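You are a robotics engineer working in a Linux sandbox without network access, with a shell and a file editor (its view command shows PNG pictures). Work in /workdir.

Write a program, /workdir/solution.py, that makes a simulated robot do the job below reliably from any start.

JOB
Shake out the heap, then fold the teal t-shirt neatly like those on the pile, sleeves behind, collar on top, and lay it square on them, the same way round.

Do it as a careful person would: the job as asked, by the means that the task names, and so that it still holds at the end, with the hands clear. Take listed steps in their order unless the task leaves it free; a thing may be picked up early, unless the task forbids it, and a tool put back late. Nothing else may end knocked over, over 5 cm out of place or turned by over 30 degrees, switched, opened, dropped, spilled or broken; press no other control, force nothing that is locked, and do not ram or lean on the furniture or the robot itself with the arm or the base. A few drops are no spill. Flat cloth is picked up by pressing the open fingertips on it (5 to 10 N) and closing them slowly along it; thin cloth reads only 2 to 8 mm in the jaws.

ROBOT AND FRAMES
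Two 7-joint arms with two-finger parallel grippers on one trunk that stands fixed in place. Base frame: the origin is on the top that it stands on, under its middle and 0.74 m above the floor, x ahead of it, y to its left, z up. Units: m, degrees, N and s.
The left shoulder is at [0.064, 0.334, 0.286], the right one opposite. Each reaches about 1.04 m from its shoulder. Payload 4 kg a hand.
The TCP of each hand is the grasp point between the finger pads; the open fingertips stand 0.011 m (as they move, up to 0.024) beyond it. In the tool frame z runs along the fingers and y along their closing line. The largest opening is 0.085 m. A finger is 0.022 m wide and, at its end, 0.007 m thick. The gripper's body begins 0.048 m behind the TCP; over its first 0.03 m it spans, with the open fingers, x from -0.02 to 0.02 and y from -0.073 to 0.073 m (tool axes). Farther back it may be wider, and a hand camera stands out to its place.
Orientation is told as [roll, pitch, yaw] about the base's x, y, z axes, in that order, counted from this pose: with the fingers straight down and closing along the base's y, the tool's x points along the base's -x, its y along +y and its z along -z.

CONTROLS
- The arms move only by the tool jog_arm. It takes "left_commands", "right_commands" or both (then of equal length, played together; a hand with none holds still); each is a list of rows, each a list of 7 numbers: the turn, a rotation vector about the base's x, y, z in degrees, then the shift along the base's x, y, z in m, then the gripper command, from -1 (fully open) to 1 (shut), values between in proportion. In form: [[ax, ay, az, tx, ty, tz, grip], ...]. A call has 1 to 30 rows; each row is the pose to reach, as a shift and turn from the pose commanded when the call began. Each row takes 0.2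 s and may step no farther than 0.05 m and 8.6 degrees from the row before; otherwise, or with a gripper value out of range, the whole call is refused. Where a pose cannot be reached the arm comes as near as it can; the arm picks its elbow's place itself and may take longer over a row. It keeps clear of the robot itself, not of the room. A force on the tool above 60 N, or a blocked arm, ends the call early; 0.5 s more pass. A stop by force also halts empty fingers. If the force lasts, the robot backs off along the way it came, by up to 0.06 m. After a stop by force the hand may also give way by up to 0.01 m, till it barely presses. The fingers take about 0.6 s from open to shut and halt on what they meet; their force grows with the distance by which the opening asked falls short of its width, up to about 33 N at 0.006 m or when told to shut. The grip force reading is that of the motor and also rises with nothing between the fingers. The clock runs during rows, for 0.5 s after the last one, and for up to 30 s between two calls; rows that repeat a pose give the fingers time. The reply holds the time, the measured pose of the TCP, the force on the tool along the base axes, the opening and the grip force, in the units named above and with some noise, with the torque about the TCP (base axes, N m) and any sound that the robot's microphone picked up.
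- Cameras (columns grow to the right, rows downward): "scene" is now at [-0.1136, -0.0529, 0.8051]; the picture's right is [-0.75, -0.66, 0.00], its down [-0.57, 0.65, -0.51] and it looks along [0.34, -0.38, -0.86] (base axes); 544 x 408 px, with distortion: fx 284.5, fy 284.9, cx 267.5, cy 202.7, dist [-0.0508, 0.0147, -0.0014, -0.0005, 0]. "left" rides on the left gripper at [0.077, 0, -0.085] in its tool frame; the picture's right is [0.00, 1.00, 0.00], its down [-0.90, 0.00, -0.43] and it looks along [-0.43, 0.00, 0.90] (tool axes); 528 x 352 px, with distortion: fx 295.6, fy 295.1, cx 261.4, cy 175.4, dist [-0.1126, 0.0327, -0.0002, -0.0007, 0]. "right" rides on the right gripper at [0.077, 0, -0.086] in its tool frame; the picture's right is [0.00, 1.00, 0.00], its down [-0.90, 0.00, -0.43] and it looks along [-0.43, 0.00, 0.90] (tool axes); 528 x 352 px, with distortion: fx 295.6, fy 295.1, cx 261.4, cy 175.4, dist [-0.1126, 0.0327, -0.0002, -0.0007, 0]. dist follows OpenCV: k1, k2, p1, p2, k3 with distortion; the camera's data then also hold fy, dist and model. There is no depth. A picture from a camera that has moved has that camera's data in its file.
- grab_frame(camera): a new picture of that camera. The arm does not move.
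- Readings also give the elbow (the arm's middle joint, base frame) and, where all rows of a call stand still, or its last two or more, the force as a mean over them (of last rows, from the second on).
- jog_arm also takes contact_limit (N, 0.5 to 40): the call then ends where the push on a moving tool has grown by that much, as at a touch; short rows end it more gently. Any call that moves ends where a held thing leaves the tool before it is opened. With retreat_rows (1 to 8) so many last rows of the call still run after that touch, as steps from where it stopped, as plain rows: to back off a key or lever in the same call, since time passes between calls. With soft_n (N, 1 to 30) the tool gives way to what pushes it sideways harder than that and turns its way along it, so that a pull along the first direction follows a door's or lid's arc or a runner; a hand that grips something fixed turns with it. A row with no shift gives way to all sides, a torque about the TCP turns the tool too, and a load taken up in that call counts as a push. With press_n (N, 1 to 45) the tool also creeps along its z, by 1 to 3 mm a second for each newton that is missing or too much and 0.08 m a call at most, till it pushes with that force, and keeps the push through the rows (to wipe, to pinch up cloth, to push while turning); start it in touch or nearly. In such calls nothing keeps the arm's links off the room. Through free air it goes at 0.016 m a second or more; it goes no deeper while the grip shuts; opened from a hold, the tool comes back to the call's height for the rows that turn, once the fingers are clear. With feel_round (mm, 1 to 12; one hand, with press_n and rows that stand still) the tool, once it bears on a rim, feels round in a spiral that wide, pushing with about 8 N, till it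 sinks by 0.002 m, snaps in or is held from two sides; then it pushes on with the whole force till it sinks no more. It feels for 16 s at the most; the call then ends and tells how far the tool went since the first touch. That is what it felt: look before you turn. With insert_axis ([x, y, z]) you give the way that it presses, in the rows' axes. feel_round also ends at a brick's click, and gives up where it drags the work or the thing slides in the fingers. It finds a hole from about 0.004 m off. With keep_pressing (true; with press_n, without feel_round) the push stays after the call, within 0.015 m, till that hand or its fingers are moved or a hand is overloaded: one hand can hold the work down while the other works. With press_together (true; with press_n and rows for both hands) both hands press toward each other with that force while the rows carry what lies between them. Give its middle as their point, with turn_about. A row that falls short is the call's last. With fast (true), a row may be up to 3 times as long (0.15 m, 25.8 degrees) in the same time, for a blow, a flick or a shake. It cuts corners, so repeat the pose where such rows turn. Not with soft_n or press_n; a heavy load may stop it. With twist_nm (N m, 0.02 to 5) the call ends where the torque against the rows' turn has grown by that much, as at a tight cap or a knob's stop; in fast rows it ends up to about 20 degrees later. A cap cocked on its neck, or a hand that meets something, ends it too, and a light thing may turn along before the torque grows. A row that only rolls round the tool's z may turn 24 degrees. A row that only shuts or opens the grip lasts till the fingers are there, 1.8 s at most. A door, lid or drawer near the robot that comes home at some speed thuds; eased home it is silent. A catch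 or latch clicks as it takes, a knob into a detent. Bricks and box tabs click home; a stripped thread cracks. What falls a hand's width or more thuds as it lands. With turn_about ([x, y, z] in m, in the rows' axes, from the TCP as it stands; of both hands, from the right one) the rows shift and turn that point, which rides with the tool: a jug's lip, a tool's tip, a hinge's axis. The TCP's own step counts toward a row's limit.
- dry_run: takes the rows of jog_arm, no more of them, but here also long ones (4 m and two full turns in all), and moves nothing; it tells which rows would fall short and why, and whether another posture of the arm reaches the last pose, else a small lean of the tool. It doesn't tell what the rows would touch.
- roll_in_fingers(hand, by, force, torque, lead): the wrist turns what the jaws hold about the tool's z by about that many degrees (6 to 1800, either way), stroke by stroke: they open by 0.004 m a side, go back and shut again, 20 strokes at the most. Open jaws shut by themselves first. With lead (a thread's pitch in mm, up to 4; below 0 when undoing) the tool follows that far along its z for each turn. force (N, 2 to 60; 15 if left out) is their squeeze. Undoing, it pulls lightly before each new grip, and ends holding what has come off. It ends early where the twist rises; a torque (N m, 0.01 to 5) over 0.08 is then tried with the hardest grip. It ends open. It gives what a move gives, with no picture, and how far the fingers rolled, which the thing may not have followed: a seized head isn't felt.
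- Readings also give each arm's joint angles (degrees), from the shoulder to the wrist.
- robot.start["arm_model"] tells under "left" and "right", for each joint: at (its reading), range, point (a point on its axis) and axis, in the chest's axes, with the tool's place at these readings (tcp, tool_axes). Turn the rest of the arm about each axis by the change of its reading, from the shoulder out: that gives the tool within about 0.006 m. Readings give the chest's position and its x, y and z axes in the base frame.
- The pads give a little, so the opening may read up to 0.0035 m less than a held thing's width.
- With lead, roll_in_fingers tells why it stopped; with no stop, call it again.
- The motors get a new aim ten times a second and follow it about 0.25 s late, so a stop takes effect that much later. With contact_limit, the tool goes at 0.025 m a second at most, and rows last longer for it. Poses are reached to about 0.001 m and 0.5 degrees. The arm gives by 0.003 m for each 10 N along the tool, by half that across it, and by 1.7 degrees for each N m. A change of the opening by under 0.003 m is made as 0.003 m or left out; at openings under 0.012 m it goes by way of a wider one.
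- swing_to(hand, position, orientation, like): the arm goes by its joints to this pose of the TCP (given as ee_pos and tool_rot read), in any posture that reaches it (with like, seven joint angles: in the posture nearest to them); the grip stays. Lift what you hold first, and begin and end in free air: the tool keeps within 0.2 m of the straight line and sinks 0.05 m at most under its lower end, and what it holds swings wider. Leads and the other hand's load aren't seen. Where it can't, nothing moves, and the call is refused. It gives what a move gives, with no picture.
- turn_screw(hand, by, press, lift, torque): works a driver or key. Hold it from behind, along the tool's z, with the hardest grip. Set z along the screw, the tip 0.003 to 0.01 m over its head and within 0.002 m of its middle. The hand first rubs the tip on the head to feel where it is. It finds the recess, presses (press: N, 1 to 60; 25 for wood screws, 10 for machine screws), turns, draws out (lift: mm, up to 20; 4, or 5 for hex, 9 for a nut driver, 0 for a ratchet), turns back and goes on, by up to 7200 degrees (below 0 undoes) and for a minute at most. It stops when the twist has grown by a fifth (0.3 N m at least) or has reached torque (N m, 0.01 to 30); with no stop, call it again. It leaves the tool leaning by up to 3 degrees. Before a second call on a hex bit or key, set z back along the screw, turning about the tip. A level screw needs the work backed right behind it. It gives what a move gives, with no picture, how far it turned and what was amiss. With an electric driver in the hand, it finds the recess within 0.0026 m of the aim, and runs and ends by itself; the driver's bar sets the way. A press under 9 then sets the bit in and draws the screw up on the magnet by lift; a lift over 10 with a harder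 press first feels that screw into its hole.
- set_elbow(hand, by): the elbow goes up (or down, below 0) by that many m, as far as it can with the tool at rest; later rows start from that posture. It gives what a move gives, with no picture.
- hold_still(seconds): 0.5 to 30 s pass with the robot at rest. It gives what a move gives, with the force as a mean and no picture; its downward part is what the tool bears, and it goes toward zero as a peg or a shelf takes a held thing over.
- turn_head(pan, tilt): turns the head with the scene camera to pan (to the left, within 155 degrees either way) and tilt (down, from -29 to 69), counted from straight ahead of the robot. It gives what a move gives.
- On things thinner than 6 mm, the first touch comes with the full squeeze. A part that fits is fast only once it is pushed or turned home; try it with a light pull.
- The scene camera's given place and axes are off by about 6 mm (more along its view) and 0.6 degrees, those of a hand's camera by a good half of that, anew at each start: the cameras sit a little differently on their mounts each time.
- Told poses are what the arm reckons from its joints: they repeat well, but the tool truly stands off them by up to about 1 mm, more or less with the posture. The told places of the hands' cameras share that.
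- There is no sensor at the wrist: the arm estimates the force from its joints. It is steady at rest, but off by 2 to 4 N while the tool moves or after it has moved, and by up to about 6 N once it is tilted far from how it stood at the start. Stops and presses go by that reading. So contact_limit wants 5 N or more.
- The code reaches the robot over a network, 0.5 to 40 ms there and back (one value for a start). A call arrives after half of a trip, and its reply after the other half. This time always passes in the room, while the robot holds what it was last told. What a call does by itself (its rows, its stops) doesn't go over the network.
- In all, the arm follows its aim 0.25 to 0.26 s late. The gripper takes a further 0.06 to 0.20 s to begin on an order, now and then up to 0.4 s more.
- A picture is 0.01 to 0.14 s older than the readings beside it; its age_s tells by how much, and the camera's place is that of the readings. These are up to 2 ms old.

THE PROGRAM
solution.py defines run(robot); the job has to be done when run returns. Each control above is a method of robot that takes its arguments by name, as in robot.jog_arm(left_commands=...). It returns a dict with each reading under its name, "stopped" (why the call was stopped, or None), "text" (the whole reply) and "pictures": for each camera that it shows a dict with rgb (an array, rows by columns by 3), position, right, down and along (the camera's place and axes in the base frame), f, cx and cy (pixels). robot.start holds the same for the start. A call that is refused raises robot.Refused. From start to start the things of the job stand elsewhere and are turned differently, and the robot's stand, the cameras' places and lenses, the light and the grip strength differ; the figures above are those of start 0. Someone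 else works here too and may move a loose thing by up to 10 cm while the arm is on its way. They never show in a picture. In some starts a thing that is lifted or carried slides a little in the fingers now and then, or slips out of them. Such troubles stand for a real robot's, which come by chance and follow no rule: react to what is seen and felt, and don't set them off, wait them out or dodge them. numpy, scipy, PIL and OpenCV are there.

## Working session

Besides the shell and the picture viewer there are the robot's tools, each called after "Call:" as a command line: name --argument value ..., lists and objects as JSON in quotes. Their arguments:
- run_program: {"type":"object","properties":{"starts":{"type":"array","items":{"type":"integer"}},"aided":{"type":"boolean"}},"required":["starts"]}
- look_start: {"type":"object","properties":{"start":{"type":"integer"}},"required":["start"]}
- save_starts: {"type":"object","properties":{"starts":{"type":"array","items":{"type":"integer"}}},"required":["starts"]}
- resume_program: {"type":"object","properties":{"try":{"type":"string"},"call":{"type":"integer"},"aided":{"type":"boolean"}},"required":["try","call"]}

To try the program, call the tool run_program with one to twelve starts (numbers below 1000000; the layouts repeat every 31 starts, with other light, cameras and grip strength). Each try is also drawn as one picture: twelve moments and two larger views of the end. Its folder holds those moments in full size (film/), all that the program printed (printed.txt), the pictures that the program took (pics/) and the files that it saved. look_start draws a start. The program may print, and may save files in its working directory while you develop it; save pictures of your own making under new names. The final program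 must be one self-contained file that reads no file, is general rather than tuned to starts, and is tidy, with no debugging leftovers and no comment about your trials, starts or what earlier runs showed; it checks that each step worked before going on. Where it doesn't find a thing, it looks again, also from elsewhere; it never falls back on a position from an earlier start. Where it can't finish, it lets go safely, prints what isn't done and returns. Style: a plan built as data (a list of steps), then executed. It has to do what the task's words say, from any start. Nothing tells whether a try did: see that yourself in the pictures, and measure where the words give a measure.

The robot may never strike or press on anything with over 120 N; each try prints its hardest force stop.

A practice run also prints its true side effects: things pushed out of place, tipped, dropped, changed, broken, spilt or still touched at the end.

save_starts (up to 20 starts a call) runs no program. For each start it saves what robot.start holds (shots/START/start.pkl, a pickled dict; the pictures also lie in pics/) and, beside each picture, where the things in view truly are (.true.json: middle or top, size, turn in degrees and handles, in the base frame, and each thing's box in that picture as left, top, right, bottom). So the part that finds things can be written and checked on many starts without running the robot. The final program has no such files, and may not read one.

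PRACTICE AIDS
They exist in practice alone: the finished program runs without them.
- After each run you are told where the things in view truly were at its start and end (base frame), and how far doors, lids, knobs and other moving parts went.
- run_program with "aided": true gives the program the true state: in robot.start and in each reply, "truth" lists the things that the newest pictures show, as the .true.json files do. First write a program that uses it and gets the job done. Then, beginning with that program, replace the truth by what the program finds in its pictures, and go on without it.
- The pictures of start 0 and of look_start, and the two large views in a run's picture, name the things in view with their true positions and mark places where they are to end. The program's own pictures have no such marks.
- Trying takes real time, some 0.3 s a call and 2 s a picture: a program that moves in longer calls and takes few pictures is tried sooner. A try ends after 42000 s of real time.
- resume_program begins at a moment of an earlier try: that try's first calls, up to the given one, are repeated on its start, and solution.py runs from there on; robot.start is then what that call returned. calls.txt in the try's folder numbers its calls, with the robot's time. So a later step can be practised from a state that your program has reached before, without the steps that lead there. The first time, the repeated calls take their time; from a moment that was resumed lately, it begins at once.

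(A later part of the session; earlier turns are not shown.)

View /workdir/pics/v.png

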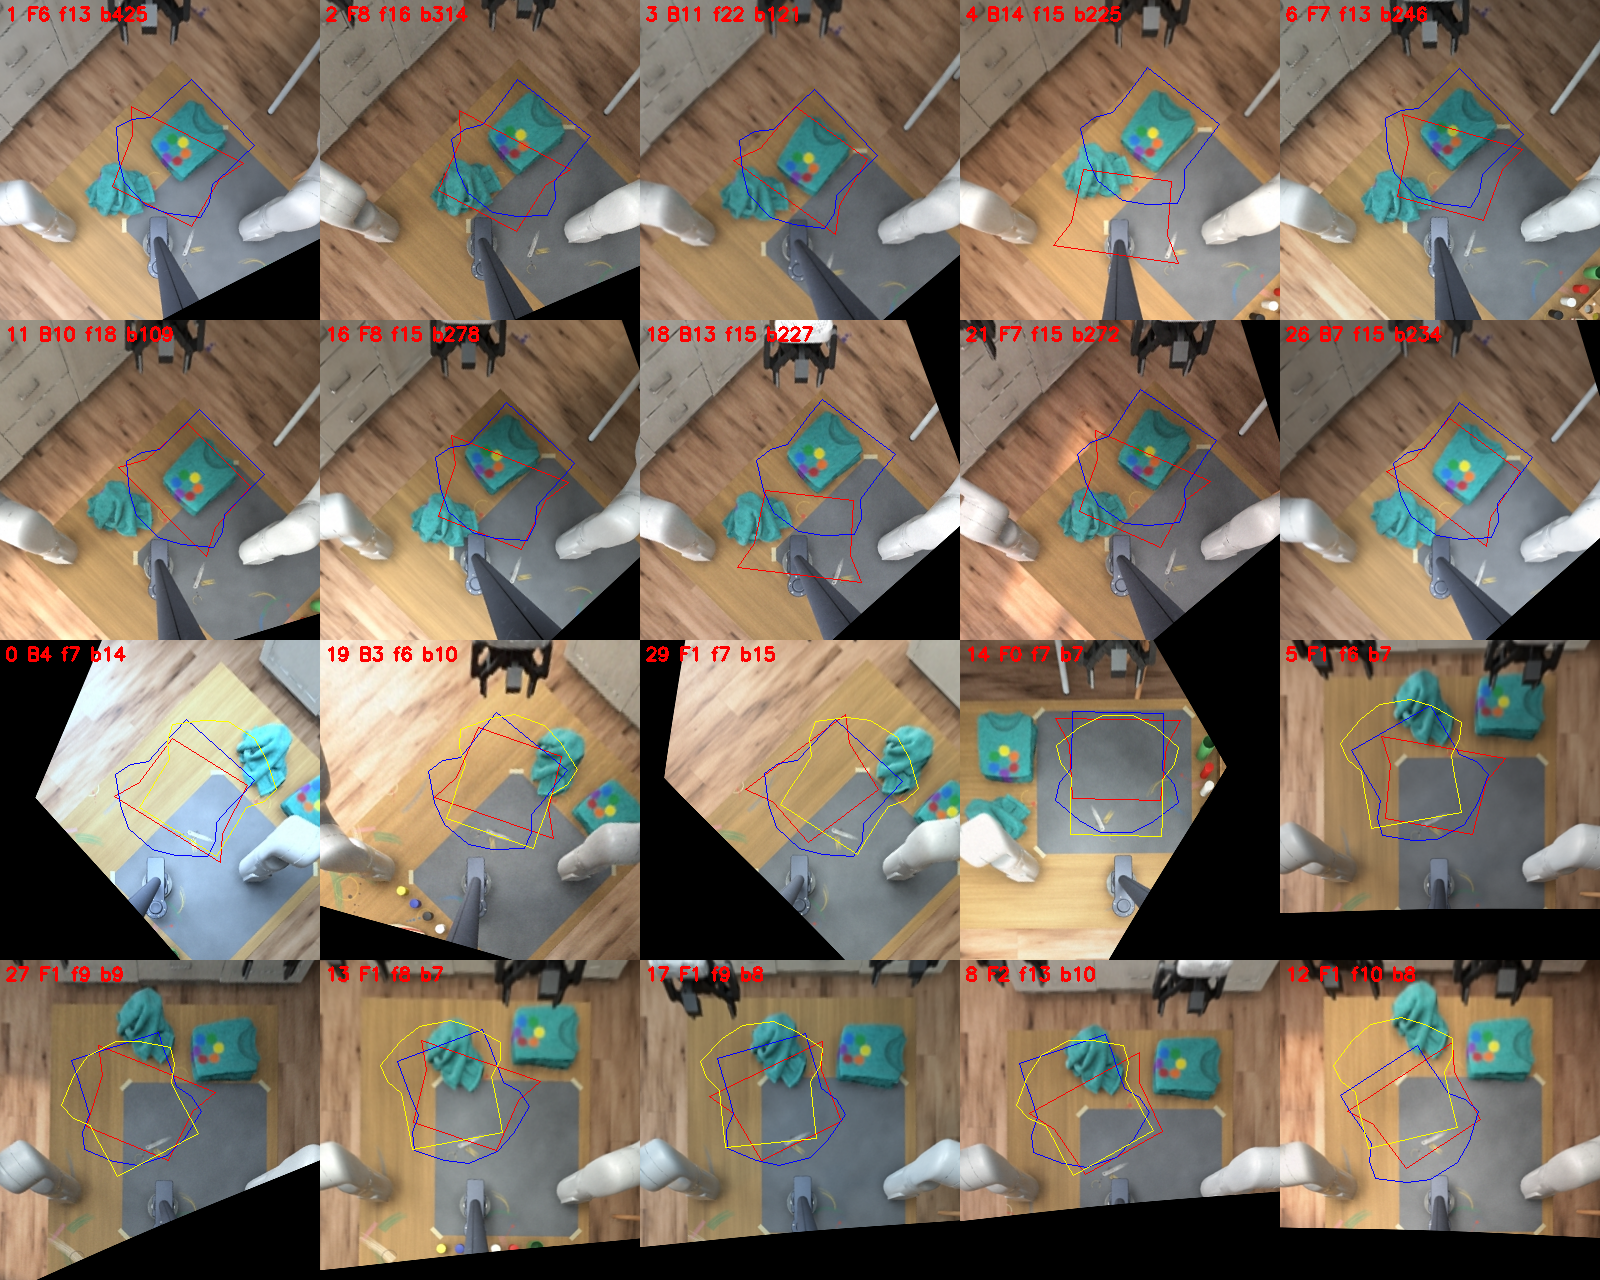

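```bash
cd /workdir/src && cat a_head.py b_arm.py c_robot.py
```

```text
"""Shake out a t-shirt, fold it like those on the pile and lay it on them.

Lengths are in metres and angles in degrees, in the robot's base frame.
"""
import itertools
from dataclasses import dataclass, field, replace
from functools import cached_property

import cv2
import numpy as np
from scipy import ndimage
from scipy.spatial.transform import Rotation

HANDS = ('left', 'right')
UP = np.array([0.0, 0.0, 1.0])


class Trouble(Exception):
    """A step didn't work; `then` names the step to go on with."""

    def __init__(self, why, then=None):
        super().__init__(why)
        self.then = then


# ---------------------------------------------------------------- geometry

def norm(v):
    return np.linalg.norm(v, axis=-1)


def unit(v):
    return v / np.maximum(norm(v), 1e-9)[..., None]


def heading(angle):
    return np.stack([np.cos(np.radians(angle)), np.sin(np.radians(angle))], -1)


def bearing(v):
    return np.degrees(np.arctan2(v[..., 1], v[..., 0]))


def wrap(angle):
    return (angle + 180) % 360 - 180


def lifted(xy, z):
    """Points of the table plane, given a height."""
    xy = np.asarray(xy, float)
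    return np.concatenate([xy, np.broadcast_to(z, xy.shape[:-1])[..., None]], -1)


@dataclass
class Frame:
    """Axes on the table: s runs along the angle, t to the left of it."""
    origin: np.ndarray
    angle: float

    def at(self, s, t=0.0):
        s, t = np.asarray(s)[..., None], np.asarray(t)[..., None]
        return self.origin + s * heading(self.angle) + t * heading(self.angle + 90)

    def of(self, xy):
        d = xy - self.origin
        return (d * heading(self.angle)).sum(-1), (d * heading(self.angle + 90)).sum(-1)


@dataclass
class Box(Frame):
    """A rectangle about its origin, with the height of its top."""
    length: float
    width: float
    top: float = 0.0

    def outside(self, xy):
        """How far points lie outside the edges; below 0 inside."""
        s, t = self.of(xy)
        return np.maximum(np.abs(s) - self.length / 2, np.abs(t) - self.width / 2)


# ---------------------------------------------------------------- arm model
# A pose is [x, y, z, yaw, lean x, lean y]: the TCP, the side that the hand camera
# is on (the fingers close across it) and the angle by which the wrist leans over.

SHOULDER = {'left': np.array([0.06, 0.33, 0.286]), 'right': np.array([0.06, -0.33, 0.286])}
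UPPER_ARM, FOREARM, HAND_LENGTH = 0.421, 0.314, 0.3095
HAND_CAMERA = np.array([0.077, 0.0, -0.085])
HAND_CAMERA_AXES = np.array([[0, 1, 0], [-0.9, 0, -0.43], [-0.43, 0, 0.9]]).T
HAND_BALLS = np.array([                     # x, y, z in the tool frame, and radius
    [0, 0.018, 0, 0.014], [0, -0.018, 0, 0.014], [0, 0.036, -0.058, 0.026],
    [0, -0.036, -0.058, 0.026], [0.083, 0, -0.097, 0.032], [0, 0, -0.11, 0.045],
    [0, 0, -0.175, 0.047], [0, 0, -0.24, 0.047], [0, 0, -0.31, 0.052]])
ALONG_FOREARM, ALONG_UPPER_ARM = np.arange(1, 5)[:, None] / 4, np.arange(1, 6)[:, None] / 5
ARM_RADII = np.r_[HAND_BALLS[:, 3], np.full(9, 0.053)]
POSTS = np.array([[0, 0, 0.057], [0.06, 0.33, 0.048], [0.06, -0.33, 0.048]])    # x, y, radius
BODY_BALLS = np.array(
    [[0, 0, z, 0.058] for z in (0.02, 0.07, 0.12)]
    + [[-0.27 * (z - 0.14), 0, z, 0.04] for z in np.arange(0.19, 0.85, 0.08)]
    + [[x, y, z, r] for x, y, r in POSTS[1:] for z in (0.03, 0.09, 0.15, 0.21)])

LEANS = {
    'fixed': np.zeros((1, 2)),
    'pinch': np.arange(-30, 31, 6)[:, None] * np.array([1.0, 0.0]),     # both tips stay level
    'free': np.vstack([np.zeros((1, 2))] + [
        size * heading(np.arange(count) * 360 / count)
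        for size, count in ((11, 8), (22, 8), (35, 12), (50, 12))])}
TOO_HARD = 20.0


@dataclass
class Key:
    """A waypoint of one hand; `freedom` and `slack` tell how its lean and yaw may vary."""
    point: np.ndarray
    yaw: float
    gap: float = 0.0
    lean: np.ndarray = field(default_factory=lambda: np.zeros(2))
    freedom: str = 'free'
    slack: float = 0.0
    step: float = 0.045


def tool_axes(pose):
    """The tool's axes, as the columns of a matrix."""
    c, s = np.moveaxis(heading(pose[..., 3]), -1, 0)
    o = np.zeros_like(c)
    upright = np.stack([c, s, o, s, -c, o, o, o, o - 1], -1).reshape(c.shape + (3, 3))
    tilt = np.radians(np.stack([-pose[..., 5], pose[..., 4], o], -1)).reshape(-1, 3)
    return Rotation.from_rotvec(tilt).as_matrix().reshape(upright.shape) @ upright


def ramp(value, easy, limit):
    """A cost that starts at `easy`, is 1 at `limit` and rises steeply beyond it."""
    v = np.maximum((value - easy) / (limit - easy), 0)
    return np.minimum(v, 1) ** 2 + 3 * TOO_HARD * np.maximum(v - 1, 0)


def gap_between(balls, radii, others, other_radii):
    """The least distance between two sets of balls."""
    square = ((balls ** 2).sum(-1)[..., None] + (others ** 2).sum(-1)[..., None, :]
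              - 2 * balls @ np.swapaxes(others, -1, -2))
    return (np.sqrt(np.maximum(square, 0)) - radii[:, None] - other_radii).min((-1, -2))


class Arm:
    """One arm, elbow up, at an array of poses."""

    def __init__(self, hand, pose):
        axes, shoulder = tool_axes(pose), SHOULDER[hand]
        wrist = pose[..., :3] - HAND_LENGTH * axes[..., 2]
        self.span = norm(wrist - shoulder)
        self.radius = norm((wrist - shoulder)[..., :2])
        out = unit(wrist - shoulder)
        d = np.clip(self.span, 0.12, UPPER_ARM + FOREARM - 1e-3)[..., None]
        foot = (UPPER_ARM ** 2 - FOREARM ** 2 + d * d) / (2 * d)
        rise = np.sqrt(np.maximum(UPPER_ARM ** 2 - foot ** 2, 0))
        self.elbow = shoulder + foot * out + rise * unit(UP - out * out[..., 2:])
        along = (unit(wrist - self.elbow) * axes[..., 2]).sum(-1)
        self.bend = np.degrees(np.arccos(np.clip(along, -1, 1)))
        side = np.cross(UP, out)
        self.twist = np.degrees(np.arctan2((side * axes[..., 0]).sum(-1),
                                           -(side * axes[..., 1]).sum(-1)))
        self.shoulder, self.wrist, self.fingers = shoulder, wrist, axes[..., 2]
        wrist, elbow = wrist[..., None, :], self.elbow[..., None, :]
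        self.balls = np.concatenate([
            pose[..., None, :3] + HAND_BALLS[:, :3] @ np.swapaxes(axes, -1, -2),
            wrist + ALONG_FOREARM * (elbow - wrist),
            elbow + ALONG_UPPER_ARM * (shoulder - elbow)], -2)

    def joints(self):
        """The joint angles, from the shoulder to the wrist, but for a lean to the side."""
        mirror, way = np.sign(self.shoulder[1]), bearing(self.wrist - self.shoulder)
        links = np.array([self.elbow - self.shoulder, self.wrist - self.elbow, self.fingers])
        tilts = np.degrees(np.arctan2(links[:, :2] @ heading(way), links[:, 2]))
        shoulder, elbow, wrist = wrap(np.diff(tilts, prepend=0))
        return [-mirror * way, shoulder, 0, elbow, 0, wrist, -mirror * self.twist]

    def strain(self, pile=None):
        """The cost of nearing a joint's end, the robot's body, the table or the pile."""
        body = gap_between(self.balls[..., :-1, :], ARM_RADII[:-1],
                           BODY_BALLS[:, :3], BODY_BALLS[:, 3])
        own = norm(self.balls[..., :7, :] - self.shoulder) - ARM_RADII[:7] - 0.07
        low, radii = self.balls[..., 2:6, :], ARM_RADII[2:6]
        ground = low[..., 2] - radii
        if pile is not None:
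            ground = np.minimum(ground, np.maximum(ground - pile.top,
                                                   pile.outside(low[..., :2]) - radii))
        return (ramp(self.span, 0.30, 0.262) + ramp(self.span, 0.66, 0.715)
                + ramp(self.bend, 100, 113)
                + ramp(np.abs(self.twist), 115, 152) + ramp(self.radius, 0.25, 0.15)
                + ramp(body, 0.04, 0.012) + ramp(own.min(-1), 0.08, 0.03)
                + ramp(ground.min(-1), 0.025, 0.006))

    def crowding(self, balls):
        """The cost of nearing the other arm."""
        return ramp(gap_between(self.balls, ARM_RADII, balls, ARM_RADII), 0.06, 0.018)


class Choices:
    """The poses that one hand may take at each of its keys."""

    def __init__(self, hand, keys, turn, skew, pile):
        count = len(LEANS['free'])
        self.poses = np.zeros((len(keys), count, 6))
        extras = np.zeros((len(keys), count))
        for poses, extra, key in zip(self.poses, extras, keys):
            leans = np.resize(LEANS[key.freedom], (count, 2))
            yaw = key.yaw + skew * key.slack
            poses[:, :4] = *key.point, yaw + turn
            poses[:, 4:] = Frame(key.lean, yaw).at(*leans.T)
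            extra[:] = ((norm(leans) / (20 if key.freedom == 'pinch' else 50)) ** 2
                        + (skew * key.slack / 50) ** 2)
        self.arm = Arm(hand, self.poses)
        self.cost = self.arm.strain(pile) + extras + ramp(norm(self.poses[..., 4:]), 55, 72)
        before, after = self.poses[:-1, :, None], self.poses[1:, None, :]
        room = 15 + 250 * norm(after[..., :3] - before[..., :3])
        wanted = np.diff([key.lean for key in keys], axis=0)[:, None, None]
        jump = np.abs(self.arm.twist[1:, None, :] - self.arm.twist[:-1, :, None]) > 180
        self.change = ((norm(after[..., 4:] - before[..., 4:] - wanted) / room) ** 2
                       + 5 * TOO_HARD * jump)

    def best(self, other=None):
        """The cheapest chain of poses: its cost, the poses and the arm's balls."""
        cost = self.cost if other is None else self.cost + self.arm.crowding(other[:, None])
        total, back = cost[0], []
        for change, here in zip(self.change, cost[1:]):
            back.append((total[:, None] + change).argmin(0))
            total = (total[:, None] + change).min(0) + here
        chain = [total.argmin()]
        for step in reversed(back):
            chain.insert(0, step[chain[0]])
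        index = np.arange(len(chain)), chain
        return total.min(), self.poses[index], self.arm.balls[index]


@dataclass
class Route:
    """Keys of one or both hands, played together, and the poses chosen for them."""
    keys: dict
    poses: dict
    cost: float


def solve(keys, pile=None, turns=(0, 180)):
    """Choose each hand's camera side and leans so that the arms stay at ease and apart."""
    options = []
    for hand in keys:
        skews = (-1, -0.5, 0, 0.5, 1) if any(key.slack for key in keys[hand]) else (0,)
        choices = [Choices(hand, keys[hand], turn, skew, pile) for turn in turns for skew in skews]
        options.append([(choice, choice.best()) for choice in choices])
    best = Route(keys, {}, np.inf)
    for pick in sorted(itertools.product(*options), key=lambda p: sum(a[0] for _, a in p))[:16]:
        chains = [alone for _, alone in pick]
        cost = sum(chain[0] for chain in chains)
        if cost >= best.cost:
            break
        if len(pick) == 2:
            for i in (0, 1, 0):
                chains[i] = pick[i][0].best(chains[1 - i][2])
            cost = chains[0][0] + pick[1][0].best(chains[0][2])[0]
        if cost < best.cost:
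            best = Route(keys, {hand: chain[1] for hand, chain in zip(keys, chains)}, cost)
    return best


def solve_either(tracks, pile=None):
    """Solve one or two tracks of keys, giving each to the hand that suits it best."""
    return min((solve(dict(zip(hands, tracks)), pile)
                for hands in itertools.permutations(HANDS, len(tracks))), key=lambda r: r.cost)

# ---------------------------------------------------------------- moving the robot

FULL_GAP = 0.085
HOVER = 0.17                # the least height at which an arm swings
PRESS, FIRM_GRIP, EMPTY_GAP = 7.0, 12.0, 0.0008


def grip_command(gap):
    return float(np.clip(1 - 2 * gap / FULL_GAP, -1, 1))


def other_hand(hand):
    return HANDS[1 - HANDS.index(hand)]


def stride(a, b, step, turn):
    """How many rows it takes from one pose to the next."""
    return max(norm(b[:3] - a[:3]) / step, norm(b[3:6] - a[3:6]) / turn)


def shaded(eye, points, balls, radii):
    """Which points some balls hide from an eye."""
    rays, offsets = unit(points - eye[..., None, :]), balls - eye[..., None, :]
    along = rays @ np.swapaxes(offsets, -1, -2)
    miss = (offsets ** 2).sum(-1)[..., None, :] - along ** 2
    return ((along > 0.15) & (miss < radii ** 2)).any(-1)


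def view_poses(hand, points):
    """Poses from which a hand's camera looks down on some points, and their costs."""
    middle = (points.min(0) + points.max(0)) / 2
    home = unit(SHOULDER[hand][:2] - middle)
    yaw, height, shift = (v.ravel() for v in np.meshgrid(
        np.arange(0, 360, 20), (0.38, 0.44, 0.5, 0.56), (-0.07, 0, 0.07, 0.15, 0.25)))
    eye = lifted(middle + shift[:, None] * home, height)
    lean = np.degrees(np.arctan2(shift, height))[:, None] * home - 18 * heading(yaw)
    poses = np.c_[eye, yaw, lean]
    axes = tool_axes(poses)
    poses[:, :3] -= axes @ HAND_CAMERA
    local = (lifted(points, 0.0) - eye[:, None]) @ axes @ HAND_CAMERA_AXES
    x, y = np.moveaxis(local[..., :2] / np.maximum(local[..., 2:], 1e-3), -1, 0)
    arm = Arm(hand, poses)
    hidden = ((np.abs(x) > 0.86) | (np.abs(y) > 0.56) | behind_fingers(x, y)
              | shaded(eye, lifted(points, 0.0), arm.balls, ARM_RADII))
    return poses, arm.strain() + 25 * hidden.mean(-1) + 7 * height + (shift / 0.09) ** 2


class Rig:
    """The robot, moved by poses and routes."""

    def __init__(self, robot):
        self.robot, self.state, self.pile = robot, dict(robot.start), None
        self.gap = {hand: self.state[hand + '_width'] for hand in HANDS}

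    def call(self, name, **arguments):
        try:
            reply = getattr(self.robot, name)(**arguments)
        except self.robot.Refused as refusal:
            raise Trouble(f'the robot refused a move ({refusal})') from refusal
        self.state.update(reply)
        return reply

    def axes(self, hand):
        turn = Rotation.from_euler('xyz', self.state[hand + '_tool_rot'], degrees=True)
        return turn.as_matrix() * [-1, 1, -1]

    def pose(self, hand):
        axes = self.axes(hand)
        lean = np.degrees(np.arccos(np.clip(-axes[2, 2], -1, 1))) * unit(-axes[:2, 2])
        pose = np.r_[self.state[hand + '_ee_pos'], 0, lean]
        x, y, _ = axes[:, 0] @ tool_axes(pose)
        pose[3] = -np.degrees(np.arctan2(y, x))
        return pose

    def holds(self, hand):
        return self.gap[hand] == 0 and self.state[hand + '_width'] > EMPTY_GAP

    def play(self, rows, **options):
        """Play rows of pose and gap for one or both hands; tells why it stopped, if it did."""
        count = len(next(iter(rows.values())))
        for part in np.array_split(np.arange(count), -(-count // 30)):
            commands = {}
            for hand, track in rows.items():
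                turn = Rotation.from_matrix(tool_axes(track[part]) @ self.axes(hand).T)
                commands[hand + '_commands'] = np.c_[
                    turn.as_rotvec(degrees=True), track[part, :3] - self.state[hand + '_ee_pos'],
                    [grip_command(gap) for gap in track[part, 6]]].tolist()
                self.gap[hand] = track[part[-1], 6]
            stopped = self.call('jog_arm', **commands, **options)['stopped']
            if stopped:
                return stopped
        return None

    def arrive(self, rows, **options):
        stopped = self.play(rows, **options)
        if stopped:
            raise Trouble(f'a move was stopped ({stopped})')
        for hand, track in rows.items():
            if norm(track[-1, :3] - self.state[hand + '_ee_pos']) > 0.02:
                raise Trouble(f'the {hand} hand fell short')

    def rows(self, route, first=0, last=None):
        """Rows from where the hands are through some keys of a route."""
        rows = {hand: [] for hand in route.keys}
        now = {hand: self.pose(hand) for hand in route.keys}
        for hand, pose in now.items():
            yaw = route.poses[hand][first, 3]
            pose[3] = yaw + wrap(pose[3] - yaw)
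        for i in range(len(next(iter(route.keys.values()))))[first:last]:
            count = 1 + int(max(stride(now[hand], route.poses[hand][i], keys[i].step,
                                       155 * keys[i].step) for hand, keys in route.keys.items()))
            for hand, keys in route.keys.items():
                way = np.linspace(now[hand], route.poses[hand][i], count + 1)[1:]
                rows[hand] += [np.r_[pose, keys[i].gap] for pose in way]
                now[hand] = way[-1]
        return {hand: np.array(track) for hand, track in rows.items()}

    def follow(self, route, first=0, last=None, **options):
        self.arrive(self.rows(route, first, last), **options)

    def rests(self, hand):
        """Poses at which an idle hand may wait, the present one first."""
        centre = SHOULDER[hand][:2]
        return np.array([self.pose(hand)] + [[*(centre + 0.38 * heading(way)), 0.27, way, 0, 0]
                                             for way in np.sign(centre[1]) * np.array([0, 30, 60, 90])])

    def rest_beside(self, hand, balls, extra=0.0):
        """The nearest rest that keeps a hand clear of the other arm's balls along a route."""
        rests = self.rests(hand)
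        room = gap_between(Arm(hand, rests[:, None]).balls, ARM_RADII, balls, ARM_RADII).min(-1)
        cost = ramp(room, 0.14, 0.06) + ramp(rests[:, 2], 0.12, 0.09) + extra
        return rests[np.argmin(cost + 0.1 * np.arange(len(rests)))]

    def elbow_drift(self, hand):
        return norm(Arm(hand, self.pose(hand)).elbow - self.state[hand + '_elbow'])

    def raise_elbows(self):
        """Undo the sideways drift that the elbows pick up as the wrists turn."""
        for hand in HANDS:
            if self.elbow_drift(hand) > 0.14:
                self.call('set_elbow', hand=hand, by=0.2)

    def swing(self, hand, pose):
        """Take an empty hand to a pose by its joints, elbow up; tells whether the way was free."""
        if np.allclose(pose[:3], self.pose(hand)[:3], atol=0.003) and self.elbow_drift(hand) < 0.1:
            if np.allclose(tool_axes(pose), self.axes(hand), atol=0.02):
                return True
        turn = Rotation.from_matrix(tool_axes(pose) * [-1, 1, -1])
        try:
            self.call('swing_to', hand=hand, position=pose[:3].tolist(),
                      orientation=turn.as_euler('xyz', degrees=True).tolist(),
                      like=np.array(Arm(hand, pose).joints()).tolist())
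        except Trouble:
            return False
        return norm(pose[:3] - self.state[hand + '_ee_pos']) < 0.02

    def travel(self, goals):
        """Take the empty hands to their goals in turn, by way of their rests if they would meet."""
        def crowded(hand):
            idle = other_hand(hand)
            return Arm(hand, goals[hand]).crowding(Arm(idle, self.pose(idle)).balls)
        for aside in ((), HANDS[:1], HANDS[1:], HANDS):
            for hand in aside:
                self.swing(hand, self.rests(hand)[2])
            first, second = sorted(HANDS, key=crowded)
            if self.swing(first, goals[first]):
                if self.swing(second, goals[second]):
                    return
            elif self.swing(second, goals[second]) and self.swing(first, goals[first]):
                return
        raise Trouble("the arms are in each other's way")

    def approach(self, route):
        """Go to a route's first keys; a hand with no part in it waits out of the way."""
        if route.cost > 4 * TOO_HARD:
            raise Trouble('the cloth lies where the hands cannot get at it')
        goals = {hand: poses[0] for hand, poses in route.poses.items()}
        for hand in set(HANDS) - set(goals):
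            busy = other_hand(hand)
            goals[hand] = self.rest_beside(hand, Arm(busy, route.poses[busy]).balls)
        self.travel(goals)

    def work_fingers(self, hands, gaps, rise=0.0, **options):
        rows = [[0, 0, 0, 0, 0, rise, grip_command(gap)] for gap in gaps]
        self.call('jog_arm', **{hand + '_commands': rows for hand in hands}, **options)
        self.gap.update({hand: gaps[-1] for hand in hands})

    def pinch(self, route, firm=True):
        """Come down from a route's first keys, press the fingertips on the cloth and close."""
        hands = list(route.keys)
        self.follow(route, 1, 2)
        self.work_fingers(hands, [self.gap[hands[0]]] * 3 + [0.0], press_n=PRESS)
        weak = [hand for hand in hands if firm and self.state[hand + '_gripper_force'] < FIRM_GRIP]
        if weak:
            self.work_fingers(weak, [0.0, 0.011, 0.0], rise=0.004)
        for hand in hands:
            if not self.holds(hand):
                raise Trouble(f'the {hand} hand caught no cloth')

    def picture(self, camera):
        """A picture at rest; a hand's fingers are first opened to its sides."""
        if camera in HANDS:
            self.work_fingers([camera], [FULL_GAP])
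        data = self.call('grab_frame', camera=camera)['pictures'][camera]
        balls = np.vstack([Arm(hand, self.pose(hand)).balls for hand in HANDS] + [BODY_BALLS[:, :3]])
        return Picture(data, balls, np.r_[ARM_RADII, ARM_RADII, BODY_BALLS[:, 3]], camera in HANDS)

    def stand_over(self, points, shun=None):
        """Bring the hand camera with the best view of some points above them; tells whose."""
        options = []
        for hand in HANDS:
            poses, cost = view_poses(hand, points)
            now = self.pose(hand)
            cost = cost + norm(poses[:, :3] - now[:3]) + 6 * (hand == shun)
            cost += np.abs(Arm(hand, poses).twist - Arm(hand, now).twist) / 300
            options.append((cost.min(), hand, poses[cost.argmin()]))
        _, hand, pose = min(options, key=lambda option: option[0])
        idle, eye = other_hand(hand), pose[:3] + tool_axes(pose) @ HAND_CAMERA
        hidden = shaded(eye, lifted(points, 0.0), Arm(idle, self.rests(idle)).balls, ARM_RADII + 0.03)
        rest = self.rest_beside(idle, Arm(hand, pose[None]).balls, 30 * hidden.mean(-1))
        self.travel({hand: pose, idle: rest})
        return hand
```

```bash
cd /workdir/src && cat d_vision.py e_routes.py
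```

```text
# ---------------------------------------------------------------- seeing

CLOTH_HEIGHT = 0.008        # of a lying edge, as seen from above


def behind_fingers(x, y):
    """Which rays of a hand camera may end on its open fingers."""
    return ((y > 0.10 + 0.6 * np.maximum(np.abs(x) - 0.49, 0))
            & (np.abs(x) > 0.28 + 0.45 * np.maximum(y - 0.28, 0)))


class Picture:
    """A camera's picture, and which of its pixels aren't covered by the robot."""

    def __init__(self, data, balls, radii, on_hand):
        self.data, self.position = data, np.array(data['position'])
        self.axes = np.array([data['right'], data['down'], data['along']]).T
        self.rgb = np.ascontiguousarray(data['rgb']).astype(np.float32)
        height, width = self.rgb.shape[:2]
        self.clear = np.zeros((height, width), np.float32)
        self.clear[2:-2, 2:-2] = 1
        depths = (balls - self.position) @ self.axes[:, 2]
        for pixel, depth, radius in zip(self.pixels(balls), depths, radii):
            if depth > 0.15 and pixel[0] > -9999:
                size = data['f'] * radius / depth
                cv2.circle(self.clear, (int(pixel[0]), int(pixel[1])), int(1.15 * size), 0, -1)
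        if on_hand:
            rows, columns = np.indices((height, width))
            self.clear[behind_fingers((columns - data['cx']) / data['f'],
                                      (rows - data['cy']) / data['f'])] = 0

    def pixels(self, points):
        data, local = self.data, (points - self.position) @ self.axes
        x, y = np.moveaxis(local[..., :2] / np.maximum(local[..., 2:], 1e-3), -1, 0)
        k1, k2, p1, p2, k3 = data.get('dist', np.zeros(5))
        r = x * x + y * y
        grown = 1 + r * (k1 + r * (k2 + r * k3))
        u = data['f'] * (x * grown + 2 * p1 * x * y + p2 * (r + 2 * x * x)) + data['cx']
        v = data.get('fy', data['f']) * (y * grown + p1 * (r + 2 * y * y) + 2 * p2 * x * y) + data['cy']
        return np.where((r < 2.2)[..., None], np.stack([u, v], -1), -9999).astype(np.float32)


class TopView:
    """A picture redrawn from above on a level plane, in a frame's rows (s) and columns (t)."""

    def __init__(self, picture, frame, height=CLOTH_HEIGHT, half=0.42, cell=0.002):
        self.picture, self.frame, self.height, self.cell = picture, frame, height, cell
        self.ticks = np.arange(-half, half, cell)
        self.xy = frame.at(self.ticks[:, None], self.ticks[None, :])
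        pixels = picture.pixels(lifted(self.xy, height))
        self.rgb = cv2.remap(picture.rgb, pixels, None, cv2.INTER_LINEAR)
        self.clear = cv2.remap(picture.clear, pixels, None, cv2.INTER_NEAREST) > 0
        self.inside = cv2.remap(np.ones_like(picture.clear), pixels, None, cv2.INTER_LINEAR) > 0.99
        red, green, blue = np.moveaxis(np.log(cv2.GaussianBlur(self.rgb, (0, 0), 0.8) + 6), -1, 0)
        self.green_over_red, self.green_over_blue = green - red, green - blue

    def morph(self, mask, operation, radius):
        size = 2 * max(1, round(radius / self.cell)) + 1
        disc = cv2.getStructuringElement(cv2.MORPH_ELLIPSE, (size, size))
        return cv2.morphologyEx(mask.astype(np.uint8), operation, disc) > 0

    @cached_property
    def teal(self):
        """Cells of the shirts' colour, cut halfway between that and what lies around it."""
        cool = (self.green_over_red > 0.3) & (np.abs(self.green_over_blue) < 0.4) & self.inside
        core = self.morph(cool, cv2.MORPH_ERODE, 0.012)
        if not core.any():
            return core
        depth, hue = np.median(self.green_over_red[core]), np.median(self.green_over_blue[core])
        near = np.abs(self.green_over_blue - hue) < 0.3
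        teal = (self.green_over_red > max(0.4 * depth, 0.2)) & near & self.inside
        return self.morph(teal, cv2.MORPH_OPEN, 0.004)

    @cached_property
    def cloth(self):
        """Teal cells, the print's blue, purple, red and green ones, and all that they enclose."""
        over_red, over_blue = self.green_over_red, self.green_over_blue
        vivid = ((over_blue < -0.3) | (over_red < -0.45) & (over_blue < 0.2)
                 | (over_red > 0.6) & (over_blue > 0.25))
        vivid = self.morph(vivid & self.clear, cv2.MORPH_OPEN, 0.004)
        vivid &= self.morph(self.teal, cv2.MORPH_DILATE, 0.025)
        return ndimage.binary_fill_holes(self.morph(self.teal | vivid, cv2.MORPH_CLOSE, 0.004))

    @cached_property
    def printed(self):
        return self.morph(self.cloth & ~self.teal & self.clear, cv2.MORPH_OPEN, 0.008)

    def pieces(self, mask, least=0.002):
        """The connected parts of a mask that have some area, largest first."""
        labels, _ = ndimage.label(mask)
        areas = np.bincount(labels.ravel())[1:] * self.cell ** 2
        return [labels == i + 1 for i in np.argsort(-areas) if areas[i] > least]

    def garments(self):
        """The cloth, parted into the things that it makes up even if they touch; largest first."""
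        cores, count = ndimage.label(self.morph(self.cloth, cv2.MORPH_ERODE, 0.04))
        joined_up, _ = ndimage.label(self.cloth)
        nearest = cores[tuple(ndimage.distance_transform_edt(
            cores == 0, return_distances=False, return_indices=True))]
        parts = [(nearest == i) & np.isin(joined_up, joined_up[cores == i])
                 for i in range(1, count + 1)]
        return sorted(parts, key=lambda part: -part.sum())

    def area(self, mask):
        return mask.sum() * self.cell ** 2

    def covered_by(self, box, margin):
        """The cells that a box stands on or hides."""
        eye, covered = self.picture.position, False
        for z in (self.height, box.top / 2, box.top):
            seen = eye[:2] + (self.xy - eye[:2]) * (eye[2] - z) / (eye[2] - self.height)
            covered = covered | (box.outside(seen) < margin)
        return covered

    def outline(self, mask):
        """The edge of a mask's largest part, anticlockwise, about a cell from point to point."""
        contours, _ = cv2.findContours(mask.astype(np.uint8), cv2.RETR_EXTERNAL, cv2.CHAIN_APPROX_NONE)
        columns, rows = max(contours, key=cv2.contourArea)[:, 0].T
        points = ndimage.gaussian_filter1d(self.xy[rows, columns], 1.2, axis=0, mode='wrap')
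        x, y = points.T
        return points if (x * np.roll(y, -1) - y * np.roll(x, -1)).sum() > 0 else points[::-1]

    def sample(self, mask, xy):
        index = np.round((np.stack(self.frame.of(xy)) - self.ticks[0]) / self.cell).astype(int)
        return mask[tuple(np.clip(index, 0, len(self.ticks) - 1))]


@dataclass
class Corner:
    point: np.ndarray
    inward: np.ndarray
    angle: float


def corners(outline, reach=11):
    """The outward corners of an outline."""
    before, after = (unit(np.roll(outline, shift, 0) - outline) for shift in (reach, -reach))
    angle = (bearing(before) - bearing(after)) % 360
    sharp = (angle == ndimage.minimum_filter1d(angle, 2 * reach, mode='wrap')) & (angle < 150)
    return [Corner(outline[i], unit(before[i] + after[i]), angle[i]) for i in np.flatnonzero(sharp)]


def fit_box(outline, angle, swing=10):
    """The rectangle round an outline, turned from the given angle till the sides run along it."""
    def crookedness(way):
        s, t = Frame(np.zeros(2), way).of(outline)
        total = 0.0
        for along, across in ((s, t), (t, s)):
            middle = np.abs(across - (across.max() + across.min()) / 2) < 0.38 * np.ptp(across)
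            high = along > (along.max() + along.min()) / 2
            total += sum(((side - side.mean()) ** 2).sum()
                         for side in (along[middle & ~high], along[middle & high]) if len(side))
        return total
    frame = Frame(np.zeros(2), min(angle + np.arange(-swing, swing + 0.1, 0.5), key=crookedness))
    low, high = np.percentile(frame.of(outline), (0.5, 99.5), axis=1)
    return Box(frame.at(*(low + high) / 2), frame.angle, *(high - low))


def table_edges(picture, angle):
    """The rectangle at this angle whose edges best part the wooden top from the floor."""
    view = TopView(picture, Frame(np.zeros(2), angle), 0.0, half=1.1, cell=0.005)
    red_less, blue_less = view.green_over_red, view.green_over_blue
    yellow = blue_less + 1.5 * red_less
    teal = view.morph((red_less > 0.45) & view.inside, cv2.MORPH_OPEN, 0.01)
    ring = (view.morph(teal, cv2.MORPH_DILATE, 0.05) & ~view.morph(teal, cv2.MORPH_DILATE, 0.015)
            & view.inside)
    wood = np.percentile(blue_less[ring], 80)
    wooden = (blue_less > wood - 0.22) & (red_less < 0.12) & view.inside
    beyond = view.inside & (red_less < 0.15)
    steps = {}
    for axis, sign in itertools.product((0, 1), (-1, 1)):
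        def moved(image, cells):
            return np.roll(image, sign * cells, axis)
        step = (moved(yellow, 2) + moved(yellow, 3) - moved(yellow, -2) - moved(yellow, -3)) / 2
        step = np.clip(step, -0.12, 0.12) * (
            moved(wooden, 2) & moved(wooden, 3) & moved(beyond, -2) & moved(beyond, -3)
            & (moved(blue_less, -2) > wood / 3))
        steps[axis, sign] = step.T if axis else step
    cells, middle = np.argwhere(teal), len(view.ticks) // 2
    cells = cells[np.abs(cells - np.median(cells, 0)).max(1) < 72]
    inner_low = np.minimum(np.percentile(cells, 3, axis=0), middle - 12).astype(int)
    inner_high = np.maximum(np.percentile(cells, 97, axis=0) - 4, middle + 12).astype(int)
    low, high, support = np.maximum(inner_low - 32, 0), inner_high + 16, np.zeros((2, 2))
    for axis in (0, 1) * 3:
        down, up = (steps[axis, sign][:, low[1 - axis]:high[1 - axis]].sum(1) for sign in (-1, 1))
        low[axis] = 5 + np.argmax(down[5:inner_low[axis]])
        high[axis] = inner_high[axis] + np.argmax(up[inner_high[axis]:-5])
        support[:, axis] = down[low[axis]], up[high[axis]]
    ends = view.ticks[np.array([low, high])]
    unseen = support.argmin()           # the far end of the table is out of sight
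    ends.flat[unseen] = -0.27 if unseen < 2 else 0.27
    return (support.sum() - support.min(),
            Box(view.frame.at(*ends.mean(0)), angle, *(ends[1] - ends[0])))


def find_table(picture):
    def best(angles):
        return max((table_edges(picture, angle) for angle in angles), key=lambda pair: pair[0])[1]
    return best(best(np.arange(-44, 46, 2.0)).angle + np.arange(-1.5, 1.6, 0.5))


def farthest(values, places, place):
    """The most of an outline's positive values at a place across it; NaN where it has a gap."""
    near = (np.abs(places - place) < 0.004) & (values > 0.03)
    return values[near].max() if near.any() else np.nan


def level_of(first, second, xy):
    """The height at which two pictures agree best about what lies at some places."""
    def mismatch(height):
        colours = [cv2.remap(picture.rgb, picture.pixels(lifted(xy[None], height)), None, cv2.INTER_LINEAR)[0]
                   for picture in (first, second)]
        hues = [colour / (colour.sum(-1, keepdims=True) + 1) for colour in colours]
        return (hues[0] - hues[1]).var(0).sum()
    return min(np.arange(0.0, 0.12, 0.001), key=mismatch)


# ---------------------------------------------------------------- routes
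# A flat shirt's frame has its origin at the neck, with s running to the hem.

SHIRT_LENGTH, BODY_HALF, SLEEVE_HALF = 0.43, 0.16, 0.195
SLEEVE_AT = 0.11                            # s of the sleeves' tips
HEM_HOLD, SLEEVE_HOLD = 0.305, 0.43         # between the hands, with the cloth taut
EASIEST = np.array([0.42, 0.0])             # the middle of what both hands reach
PINCH_GAP = 0.045
TIP_HEIGHT = 0.03                           # of the TCP, with the fingertips just clear


class Tune:
    side_lean, side_rise, side_open, side_z, side_sweep = 30, 0.05, 0.022, 0.012, 0.03
    side_gap, side_inset, side_pull, tip_inset = 0.045, 0.017, 0.005, 0.022
    hem_gap, hem_inset, lay_lean = 0.045, 0.018, 0
    half_lean, half_rise, half_gap, half_inset, half_at = 20, 0.10, 0.045, 0.008, 0.205
    carry_inset, carry_gap, carry_lean, carry_two, carry_tilt = 0.005, 0.06, 40, False, 0


def ground(pile, xy, margin=0.0):
    return pile.top if np.min(pile.outside(xy)) < margin else 0.0


def fingertips(xy, yaw, gap):
    return Frame(xy, yaw).at(0.0, np.array([-1, 1]) * (gap / 2 + 0.004))


def on_one_level(pile, xy, inward, gap):
    """A pinch, moved along its closing line till it doesn't straddle the pile's edge."""
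    for shift in sorted(np.arange(-0.01, 0.045, 0.005), key=abs):
        beside = pile.outside(fingertips(xy + shift * inward, bearing(inward) + 90, gap))
        if (beside > 0.016).all() or (beside < 0).all():
            return xy + shift * inward
    return xy


def pinch_keys(pile, xy, yaw, gap=PINCH_GAP, slack=0.0, thickness=0.0):
    low = ground(pile, fingertips(xy, yaw, gap), 0.012) + thickness + TIP_HEIGHT
    return [Key(lifted(xy, z), yaw, gap, freedom='pinch', slack=slack)
            for z in (max(HOVER, low + 0.12), low)]


def release_keys(last, gap, away=(0.0, 0.0)):
    opened = replace(last, gap=gap)
    return [opened] + [replace(opened, point=last.point + lifted(away, z))
                       for z in (0.0, HOVER - TIP_HEIGHT)]


def hold_keys(holds, step=0.045):
    """Keys for both hands from rows of middle x, y, z, the way faced and the hands' distance."""
    keys = {hand: [] for hand in HANDS}
    for *middle, facing, distance in holds:
        for hand, side in zip(HANDS, (0.5, -0.5)):
            point = middle + lifted(side * distance * heading(facing + 90), 0.0)
            keys[hand].append(Key(point, facing + 90, step=step))
    return keys


def blend(start, goal):
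    """Holds that lead from one to another in short strides, turning the short way."""
    change = np.array(goal, float) - start
    change[3] = wrap(change[3])
    count = int(max(norm(change[:3]) / 0.16, abs(change[3]) / 40)) + 1
    return [start + change * (i + 1) / count for i in range(count)]


def joined(*parts):
    return {hand: [key for part in parts for key in part[hand]] for hand in parts[0]}


@dataclass
class Lay:
    """Laying a hanging shirt down along a frame, from where its low end first touches."""
    frame: Frame
    forward: bool       # whether the hands move the way that they face
    drop: float         # how far the shirt hangs down
    run: float          # how far the hands travel
    width: float
    cost: float = 0.0

    def facing(self):
        return self.frame.angle + (0 if self.forward else 180)

    def lift_keys(self, grips, pile, gap, slack):
        """Pinch two points (the left hand's first) and raise the shirt by them till it hangs."""
        line = grips[0] - grips[1]
        raised = np.array([*np.mean(grips, 0), 0.15, bearing(line) - 90, norm(line)])
        hang = [*self.frame.at(0.13), self.drop + 0.045, self.facing(), norm(line)]
        pinches = {hand: pinch_keys(pile, xy, bearing(line), gap, slack)
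                   for hand, xy in zip(HANDS, grips)}
        rising = {hand: [replace(track[0], slack=0.7 * slack)]
                  for hand, track in hold_keys([raised]).items()}
        return joined(pinches, rising, hold_keys(blend(raised, hang)))

    def lay_keys(self, pile, near=0.0):
        facing = near + wrap(self.facing() - near)
        holds = [[*self.frame.at(0.0), self.drop + 0.04, facing, self.width]]
        for share in (0, 0.25, 0.5, 0.77, 1):
            height = (self.drop + 0.01) * (1 - share) + 0.035 * share ** 3
            holds.append([*self.frame.at(share * self.run), height, facing, self.width])
        keys = hold_keys(holds, step=0.04)
        for track in keys.values():
            for key in track:
                key.point[2] = max(key.point[2], ground(pile, key.point[:2], 0.03) + 0.035)
            ahead = heading(self.frame.angle) * (Tune.lay_lean > 0)
            track[-2].lean, track[-1].lean = 0.5 * Tune.lay_lean * ahead, Tune.lay_lean * ahead
            track += release_keys(track[-1], 0.03, 0.025 * ahead)
        return keys

    def route(self, grips, pile, gap, slack):
        """The whole way from the pinch to letting go, and how many of its keys are the lift."""
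        lift = self.lift_keys(grips, pile, gap, slack)
        keys = joined(lift, self.lay_keys(pile, lift['left'][-1].yaw - 90))
        return solve(keys, pile), len(lift['left'])


def fold_keys(pile, start, goal, gap, thickness, rise, lean, sweep):
    """Pinch an edge, carry it over in an arch and let it go with the wrist leaning ahead."""
    ahead = unit(goal - start)
    keys = pinch_keys(pile, start, bearing(ahead) + 90, gap)
    first, last = keys[-1].point[2], ground(pile, goal, 0.025) + thickness + TIP_HEIGHT
    for share, up in ((0.08, 0.45), (0.3, 0.88), (0.55, 1.0), (0.82, 0.62), (1, 0)):
        z = first + np.sqrt(share) * (last - first) + up * rise
        keys.append(Key(lifted(start + share * (goal - start), z), keys[0].yaw,
                        lean=share * lean * ahead, step=0.03))
    return keys + release_keys(keys[-1], Tune.side_open, sweep * ahead)


def side_tracks(flat, side, edges, creases, pile):
    """Fold a side onto the back by its sleeve and its hem corner, given as (s, distance out)."""
    tracks, gap = [], Tune.side_gap
    for (s, out), crease, slack, pull in zip(edges, creases, (0.016, -0.004), (-1, 1)):
        start = on_one_level(pile, flat.at(s, side * (out - Tune.side_inset)),
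                             heading(flat.angle - 90 * side), gap)
        grip = side * flat.of(start)[1]
        goal = flat.at(s + pull * Tune.side_pull, side * (grip - 2 * (grip - gap / 2 - crease + slack)))
        tracks.append(fold_keys(pile, start, goal, gap, Tune.side_z, Tune.side_rise,
                                Tune.side_lean, Tune.side_sweep))
    return tracks


def half_tracks(flat, hems, width, pile, drape=0.0):
    """Fold the hem half onto the collar half; `hems` tells s at its two corners."""
    tracks, gap = [], Tune.half_gap
    for hem, t in zip(hems, np.array([1, -1]) * (width / 2 - 0.022)):
        start = on_one_level(pile, flat.at(hem - Tune.half_inset, t), -heading(flat.angle), gap)
        grip = flat.of(start)[0]
        goal = flat.at(grip - 2 * (grip - gap / 2 - Tune.half_at - 0.008) - drape, t)
        tracks.append(fold_keys(pile, start, goal, gap, 0.022, Tune.half_rise, Tune.half_lean, 0.02))
    return tracks


def carry_tracks(folded, face_up, pile):
    """Lift the folded shirt by its fold and draw it over the pile, collar end first."""
    length, along = folded.length, heading(folded.angle)
    facing = folded.angle + (0 if face_up else 180)
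    grip = folded.at(Tune.carry_inset - length / 2)
    base, top = ground(pile, grip, 0.01), length + pile.top + 0.07
    apart = 0.135 if Tune.carry_two else 0.0
    raised = np.array([*(grip + 0.7 * length * along), top, facing, apart])
    holds = [np.array([*(grip + 0.15 * length * along), base + 0.45 * length, facing, apart]), raised]
    holds += blend(raised, [*pile.at(pile.length / 2 + 0.025), top, pile.angle, apart])
    end = Tune.carry_inset - pile.length / 2
    for s, z in ((pile.length / 2, length + 0.005), (0.0, 0.66 * length), (end + 0.03, 0.075), (end, 0.042)):
        holds.append([*pile.at(s), pile.top + z, holds[-1][3], apart])
    tracks = []
    for hand, side in zip(HANDS[:1 + Tune.carry_two], (0.5, -0.5)):
        keys = pinch_keys(pile, grip + side * apart * heading(facing + 90), facing + 90,
                          Tune.carry_gap, thickness=0.012)
        for key in keys:
            key.lean = -Tune.carry_tilt * along
        keys += [replace(key, step=0.03) for key in hold_keys(holds)[hand]]
        for key, share in zip(keys[-3:], (0.4, 0.8, 1)):
            key.lean = -share * Tune.carry_lean * heading(pile.angle)
        tracks.append(keys + release_keys(keys[-1], 0.025, -0.03 * heading(pile.angle)))
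    return tracks


# ---------------------------------------------------------------- where to lay the shirt

def mirrored(points):
    return np.array([(s, side * t) for s, t in points for side in (1, -1)])


NECK_AT = 0.035                             # from where the hands start to lay it
FLAT_OUTLINE = mirrored([(0, 0.055), (0.04, 0.13), (0.11, 0.215), (0.17, 0.2), (0.22, 0.16),
                         (0.29, 0.16), (0.36, 0.16), (0.42, 0.16), (0.42, 0.06), (0.3, 0.05),
                         (0.15, 0.05)]) + [NECK_AT, 0]
FLAT_GRIPS = mirrored([(0.06, 0.07), (0.11, 0.2), (0.4, 0.15), (0.4, 0.07)]) + [NECK_AT, 0]
SHAKEN_RUN = 0.31
SHAKEN_OUTLINE = mirrored([(0.03, 0.15), (0.03, 0.05), (0.12, 0.16), (0.15, 0.05), (0.22, 0.17),
                           (0.31, 0.22), (0.31, 0.07)])
SHAKEN_GRIPS = mirrored([(0.05, 0.13), (0.31, 0.2)])


class Places:
    """Frames all over the table, in rows that follow the pile, with what speaks against each."""

    def __init__(self, table, pile, outline, grips, forward):
        ticks = np.arange(-45, 46) * 0.02
        origins = pile.at(ticks[:, None], ticks[None, :]).reshape(-1, 2)
        origins = origins[(table.outside(origins) < 0.02) & (origins[:, 0] > 0) & (norm(origins) < 0.8)]
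        angles = wrap(pile.angle + np.arange(0, 360, 10))
        self.origins = np.repeat(origins, len(angles), 0)
        self.angles = np.tile(angles, len(origins))
        middle = Frame(self.origins, self.angles).at(outline[:, 0].mean())
        askew = np.abs(wrap(self.angles + (0 if forward else 180) - 0.5 * bearing(middle)))
        keep = (askew < 85) & (table.outside(middle) < -0.1) & (middle[:, 0] > 0.1)
        self.origins, self.angles = self.origins[keep], self.angles[keep]
        cloth, held = self.points(outline), self.points(grips)
        reach = np.stack([norm(held - SHOULDER[hand][:2]) for hand in HANDS])
        self.cost = ((askew[keep] / 70) ** 2 + (norm(middle[keep] - EASIEST) / 0.3) ** 2
                     + ramp(table.outside(cloth), -0.04, 0.04).sum(-1)
                     + sum(ramp(norm(cloth - post[:2]) - post[2], 0.05, 0).sum(-1) for post in POSTS)
                     + (ramp(reach, 0.3, 0.13) + ramp(reach, 0.55, 0.75)).min(0).sum(-1)
                     + 0.3 * ramp(reach, 0.6, 0.95).max(0).sum(-1)
                     + ramp(norm(held), 0.18, 0.09).sum(-1))

    def points(self, local):
        return Frame(self.origins[:, None], self.angles[:, None]).at(*local.T)

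    def best(self, count):
        """Some of the cheapest frames that aren't much alike, with their costs."""
        cost, found = self.cost.copy(), []
        while len(found) < count and np.isfinite(cost).any():
            i = cost.argmin()
            found.append((Frame(self.origins[i], self.angles[i]), cost[i]))
            cost[(norm(self.origins - self.origins[i]) < 0.03)
                 & (np.abs(wrap(self.angles - self.angles[i])) < 15)] = np.inf
        return found


def cheapest(candidates, cost_of):
    """The candidate with the least sum of its given and its worked out cost."""
    best, least = None, np.inf
    for candidate, cost in candidates:
        if cost < least:
            cost += cost_of(candidate, least - cost)
            if cost < least:
                best, least = candidate, cost
    return best, least


def plan_flat_lay(table, pile, forward):
    """Where to fold: clear of the pile if there is room, else with the hem half square on it."""
    places = Places(table, pile, FLAT_OUTLINE, FLAT_GRIPS, forward)
    nearest = pile.outside(places.points(FLAT_OUTLINE)).min(-1)
    s, t = pile.of(places.points(np.array([[SHIRT_LENGTH, 0.0]]))[:, 0])
    on_pile = (6 + (wrap(places.angles - pile.angle) / 12) ** 2 + (t / 0.018) ** 2
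               + ((s - pile.length / 2 - 0.015) / 0.018) ** 2)
    places.cost += np.minimum(ramp(nearest, 0.06, 0.025), on_pile)

    def lay_at(frame):
        return Lay(frame, forward, SHIRT_LENGTH, SHIRT_LENGTH, HEM_HOLD)

    def effort(frame, enough):
        cost = solve(lay_at(frame).lay_keys(pile), pile).cost
        flat = Frame(frame.at(NECK_AT), frame.angle)
        for tracks in [half_tracks(flat, (0.41, 0.41), pile.width, pile)] + [
                side_tracks(flat, side, [(SLEEVE_AT, 0.21), (0.39, 0.155)], [pile.width / 2] * 2, pile)
                for side in (1, -1)]:
            if cost < enough:
                cost += 0.5 * solve_either(tracks, pile).cost
        return cost

    frame, cost = cheapest(places.best(8), effort)
    return frame and replace(lay_at(frame), cost=cost)


def plan_shaken_lay(table, pile):
    """Where to lay the shaken shirt so that its low edge trails on the bare table."""
    candidates = []
    for forward in (True, False):
        places = Places(table, pile, SHAKEN_OUTLINE, SHAKEN_GRIPS, forward)
        edge = places.points(SHAKEN_OUTLINE[:2])
        places.cost += (ramp(pile.outside(edge), 0.09, 0.035).sum(-1)
                        + ramp(table.outside(edge), -0.06, -0.01).sum(-1)
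                        + 0.6 * (pile.outside(places.points(SHAKEN_OUTLINE)) < 0.04).sum(-1))
        candidates += [(Lay(frame, forward, 0.31, SHAKEN_RUN, SLEEVE_HOLD), cost)
                       for frame, cost in places.best(5)]

    def effort(lay, _):
        grips = lay.frame.at(0.05, np.array([0.12, -0.12]) * (1 if lay.forward else -1))
        pinches = {hand: pinch_keys(pile, xy, lay.facing() + 90, slack=30)
                   for hand, xy in zip(HANDS, grips)}
        return solve(lay.lay_keys(pile), pile).cost + solve(pinches, pile).cost

    lay, cost = cheapest(sorted(candidates, key=lambda pair: pair[1]), effort)
    return lay and replace(lay, cost=cost)
```

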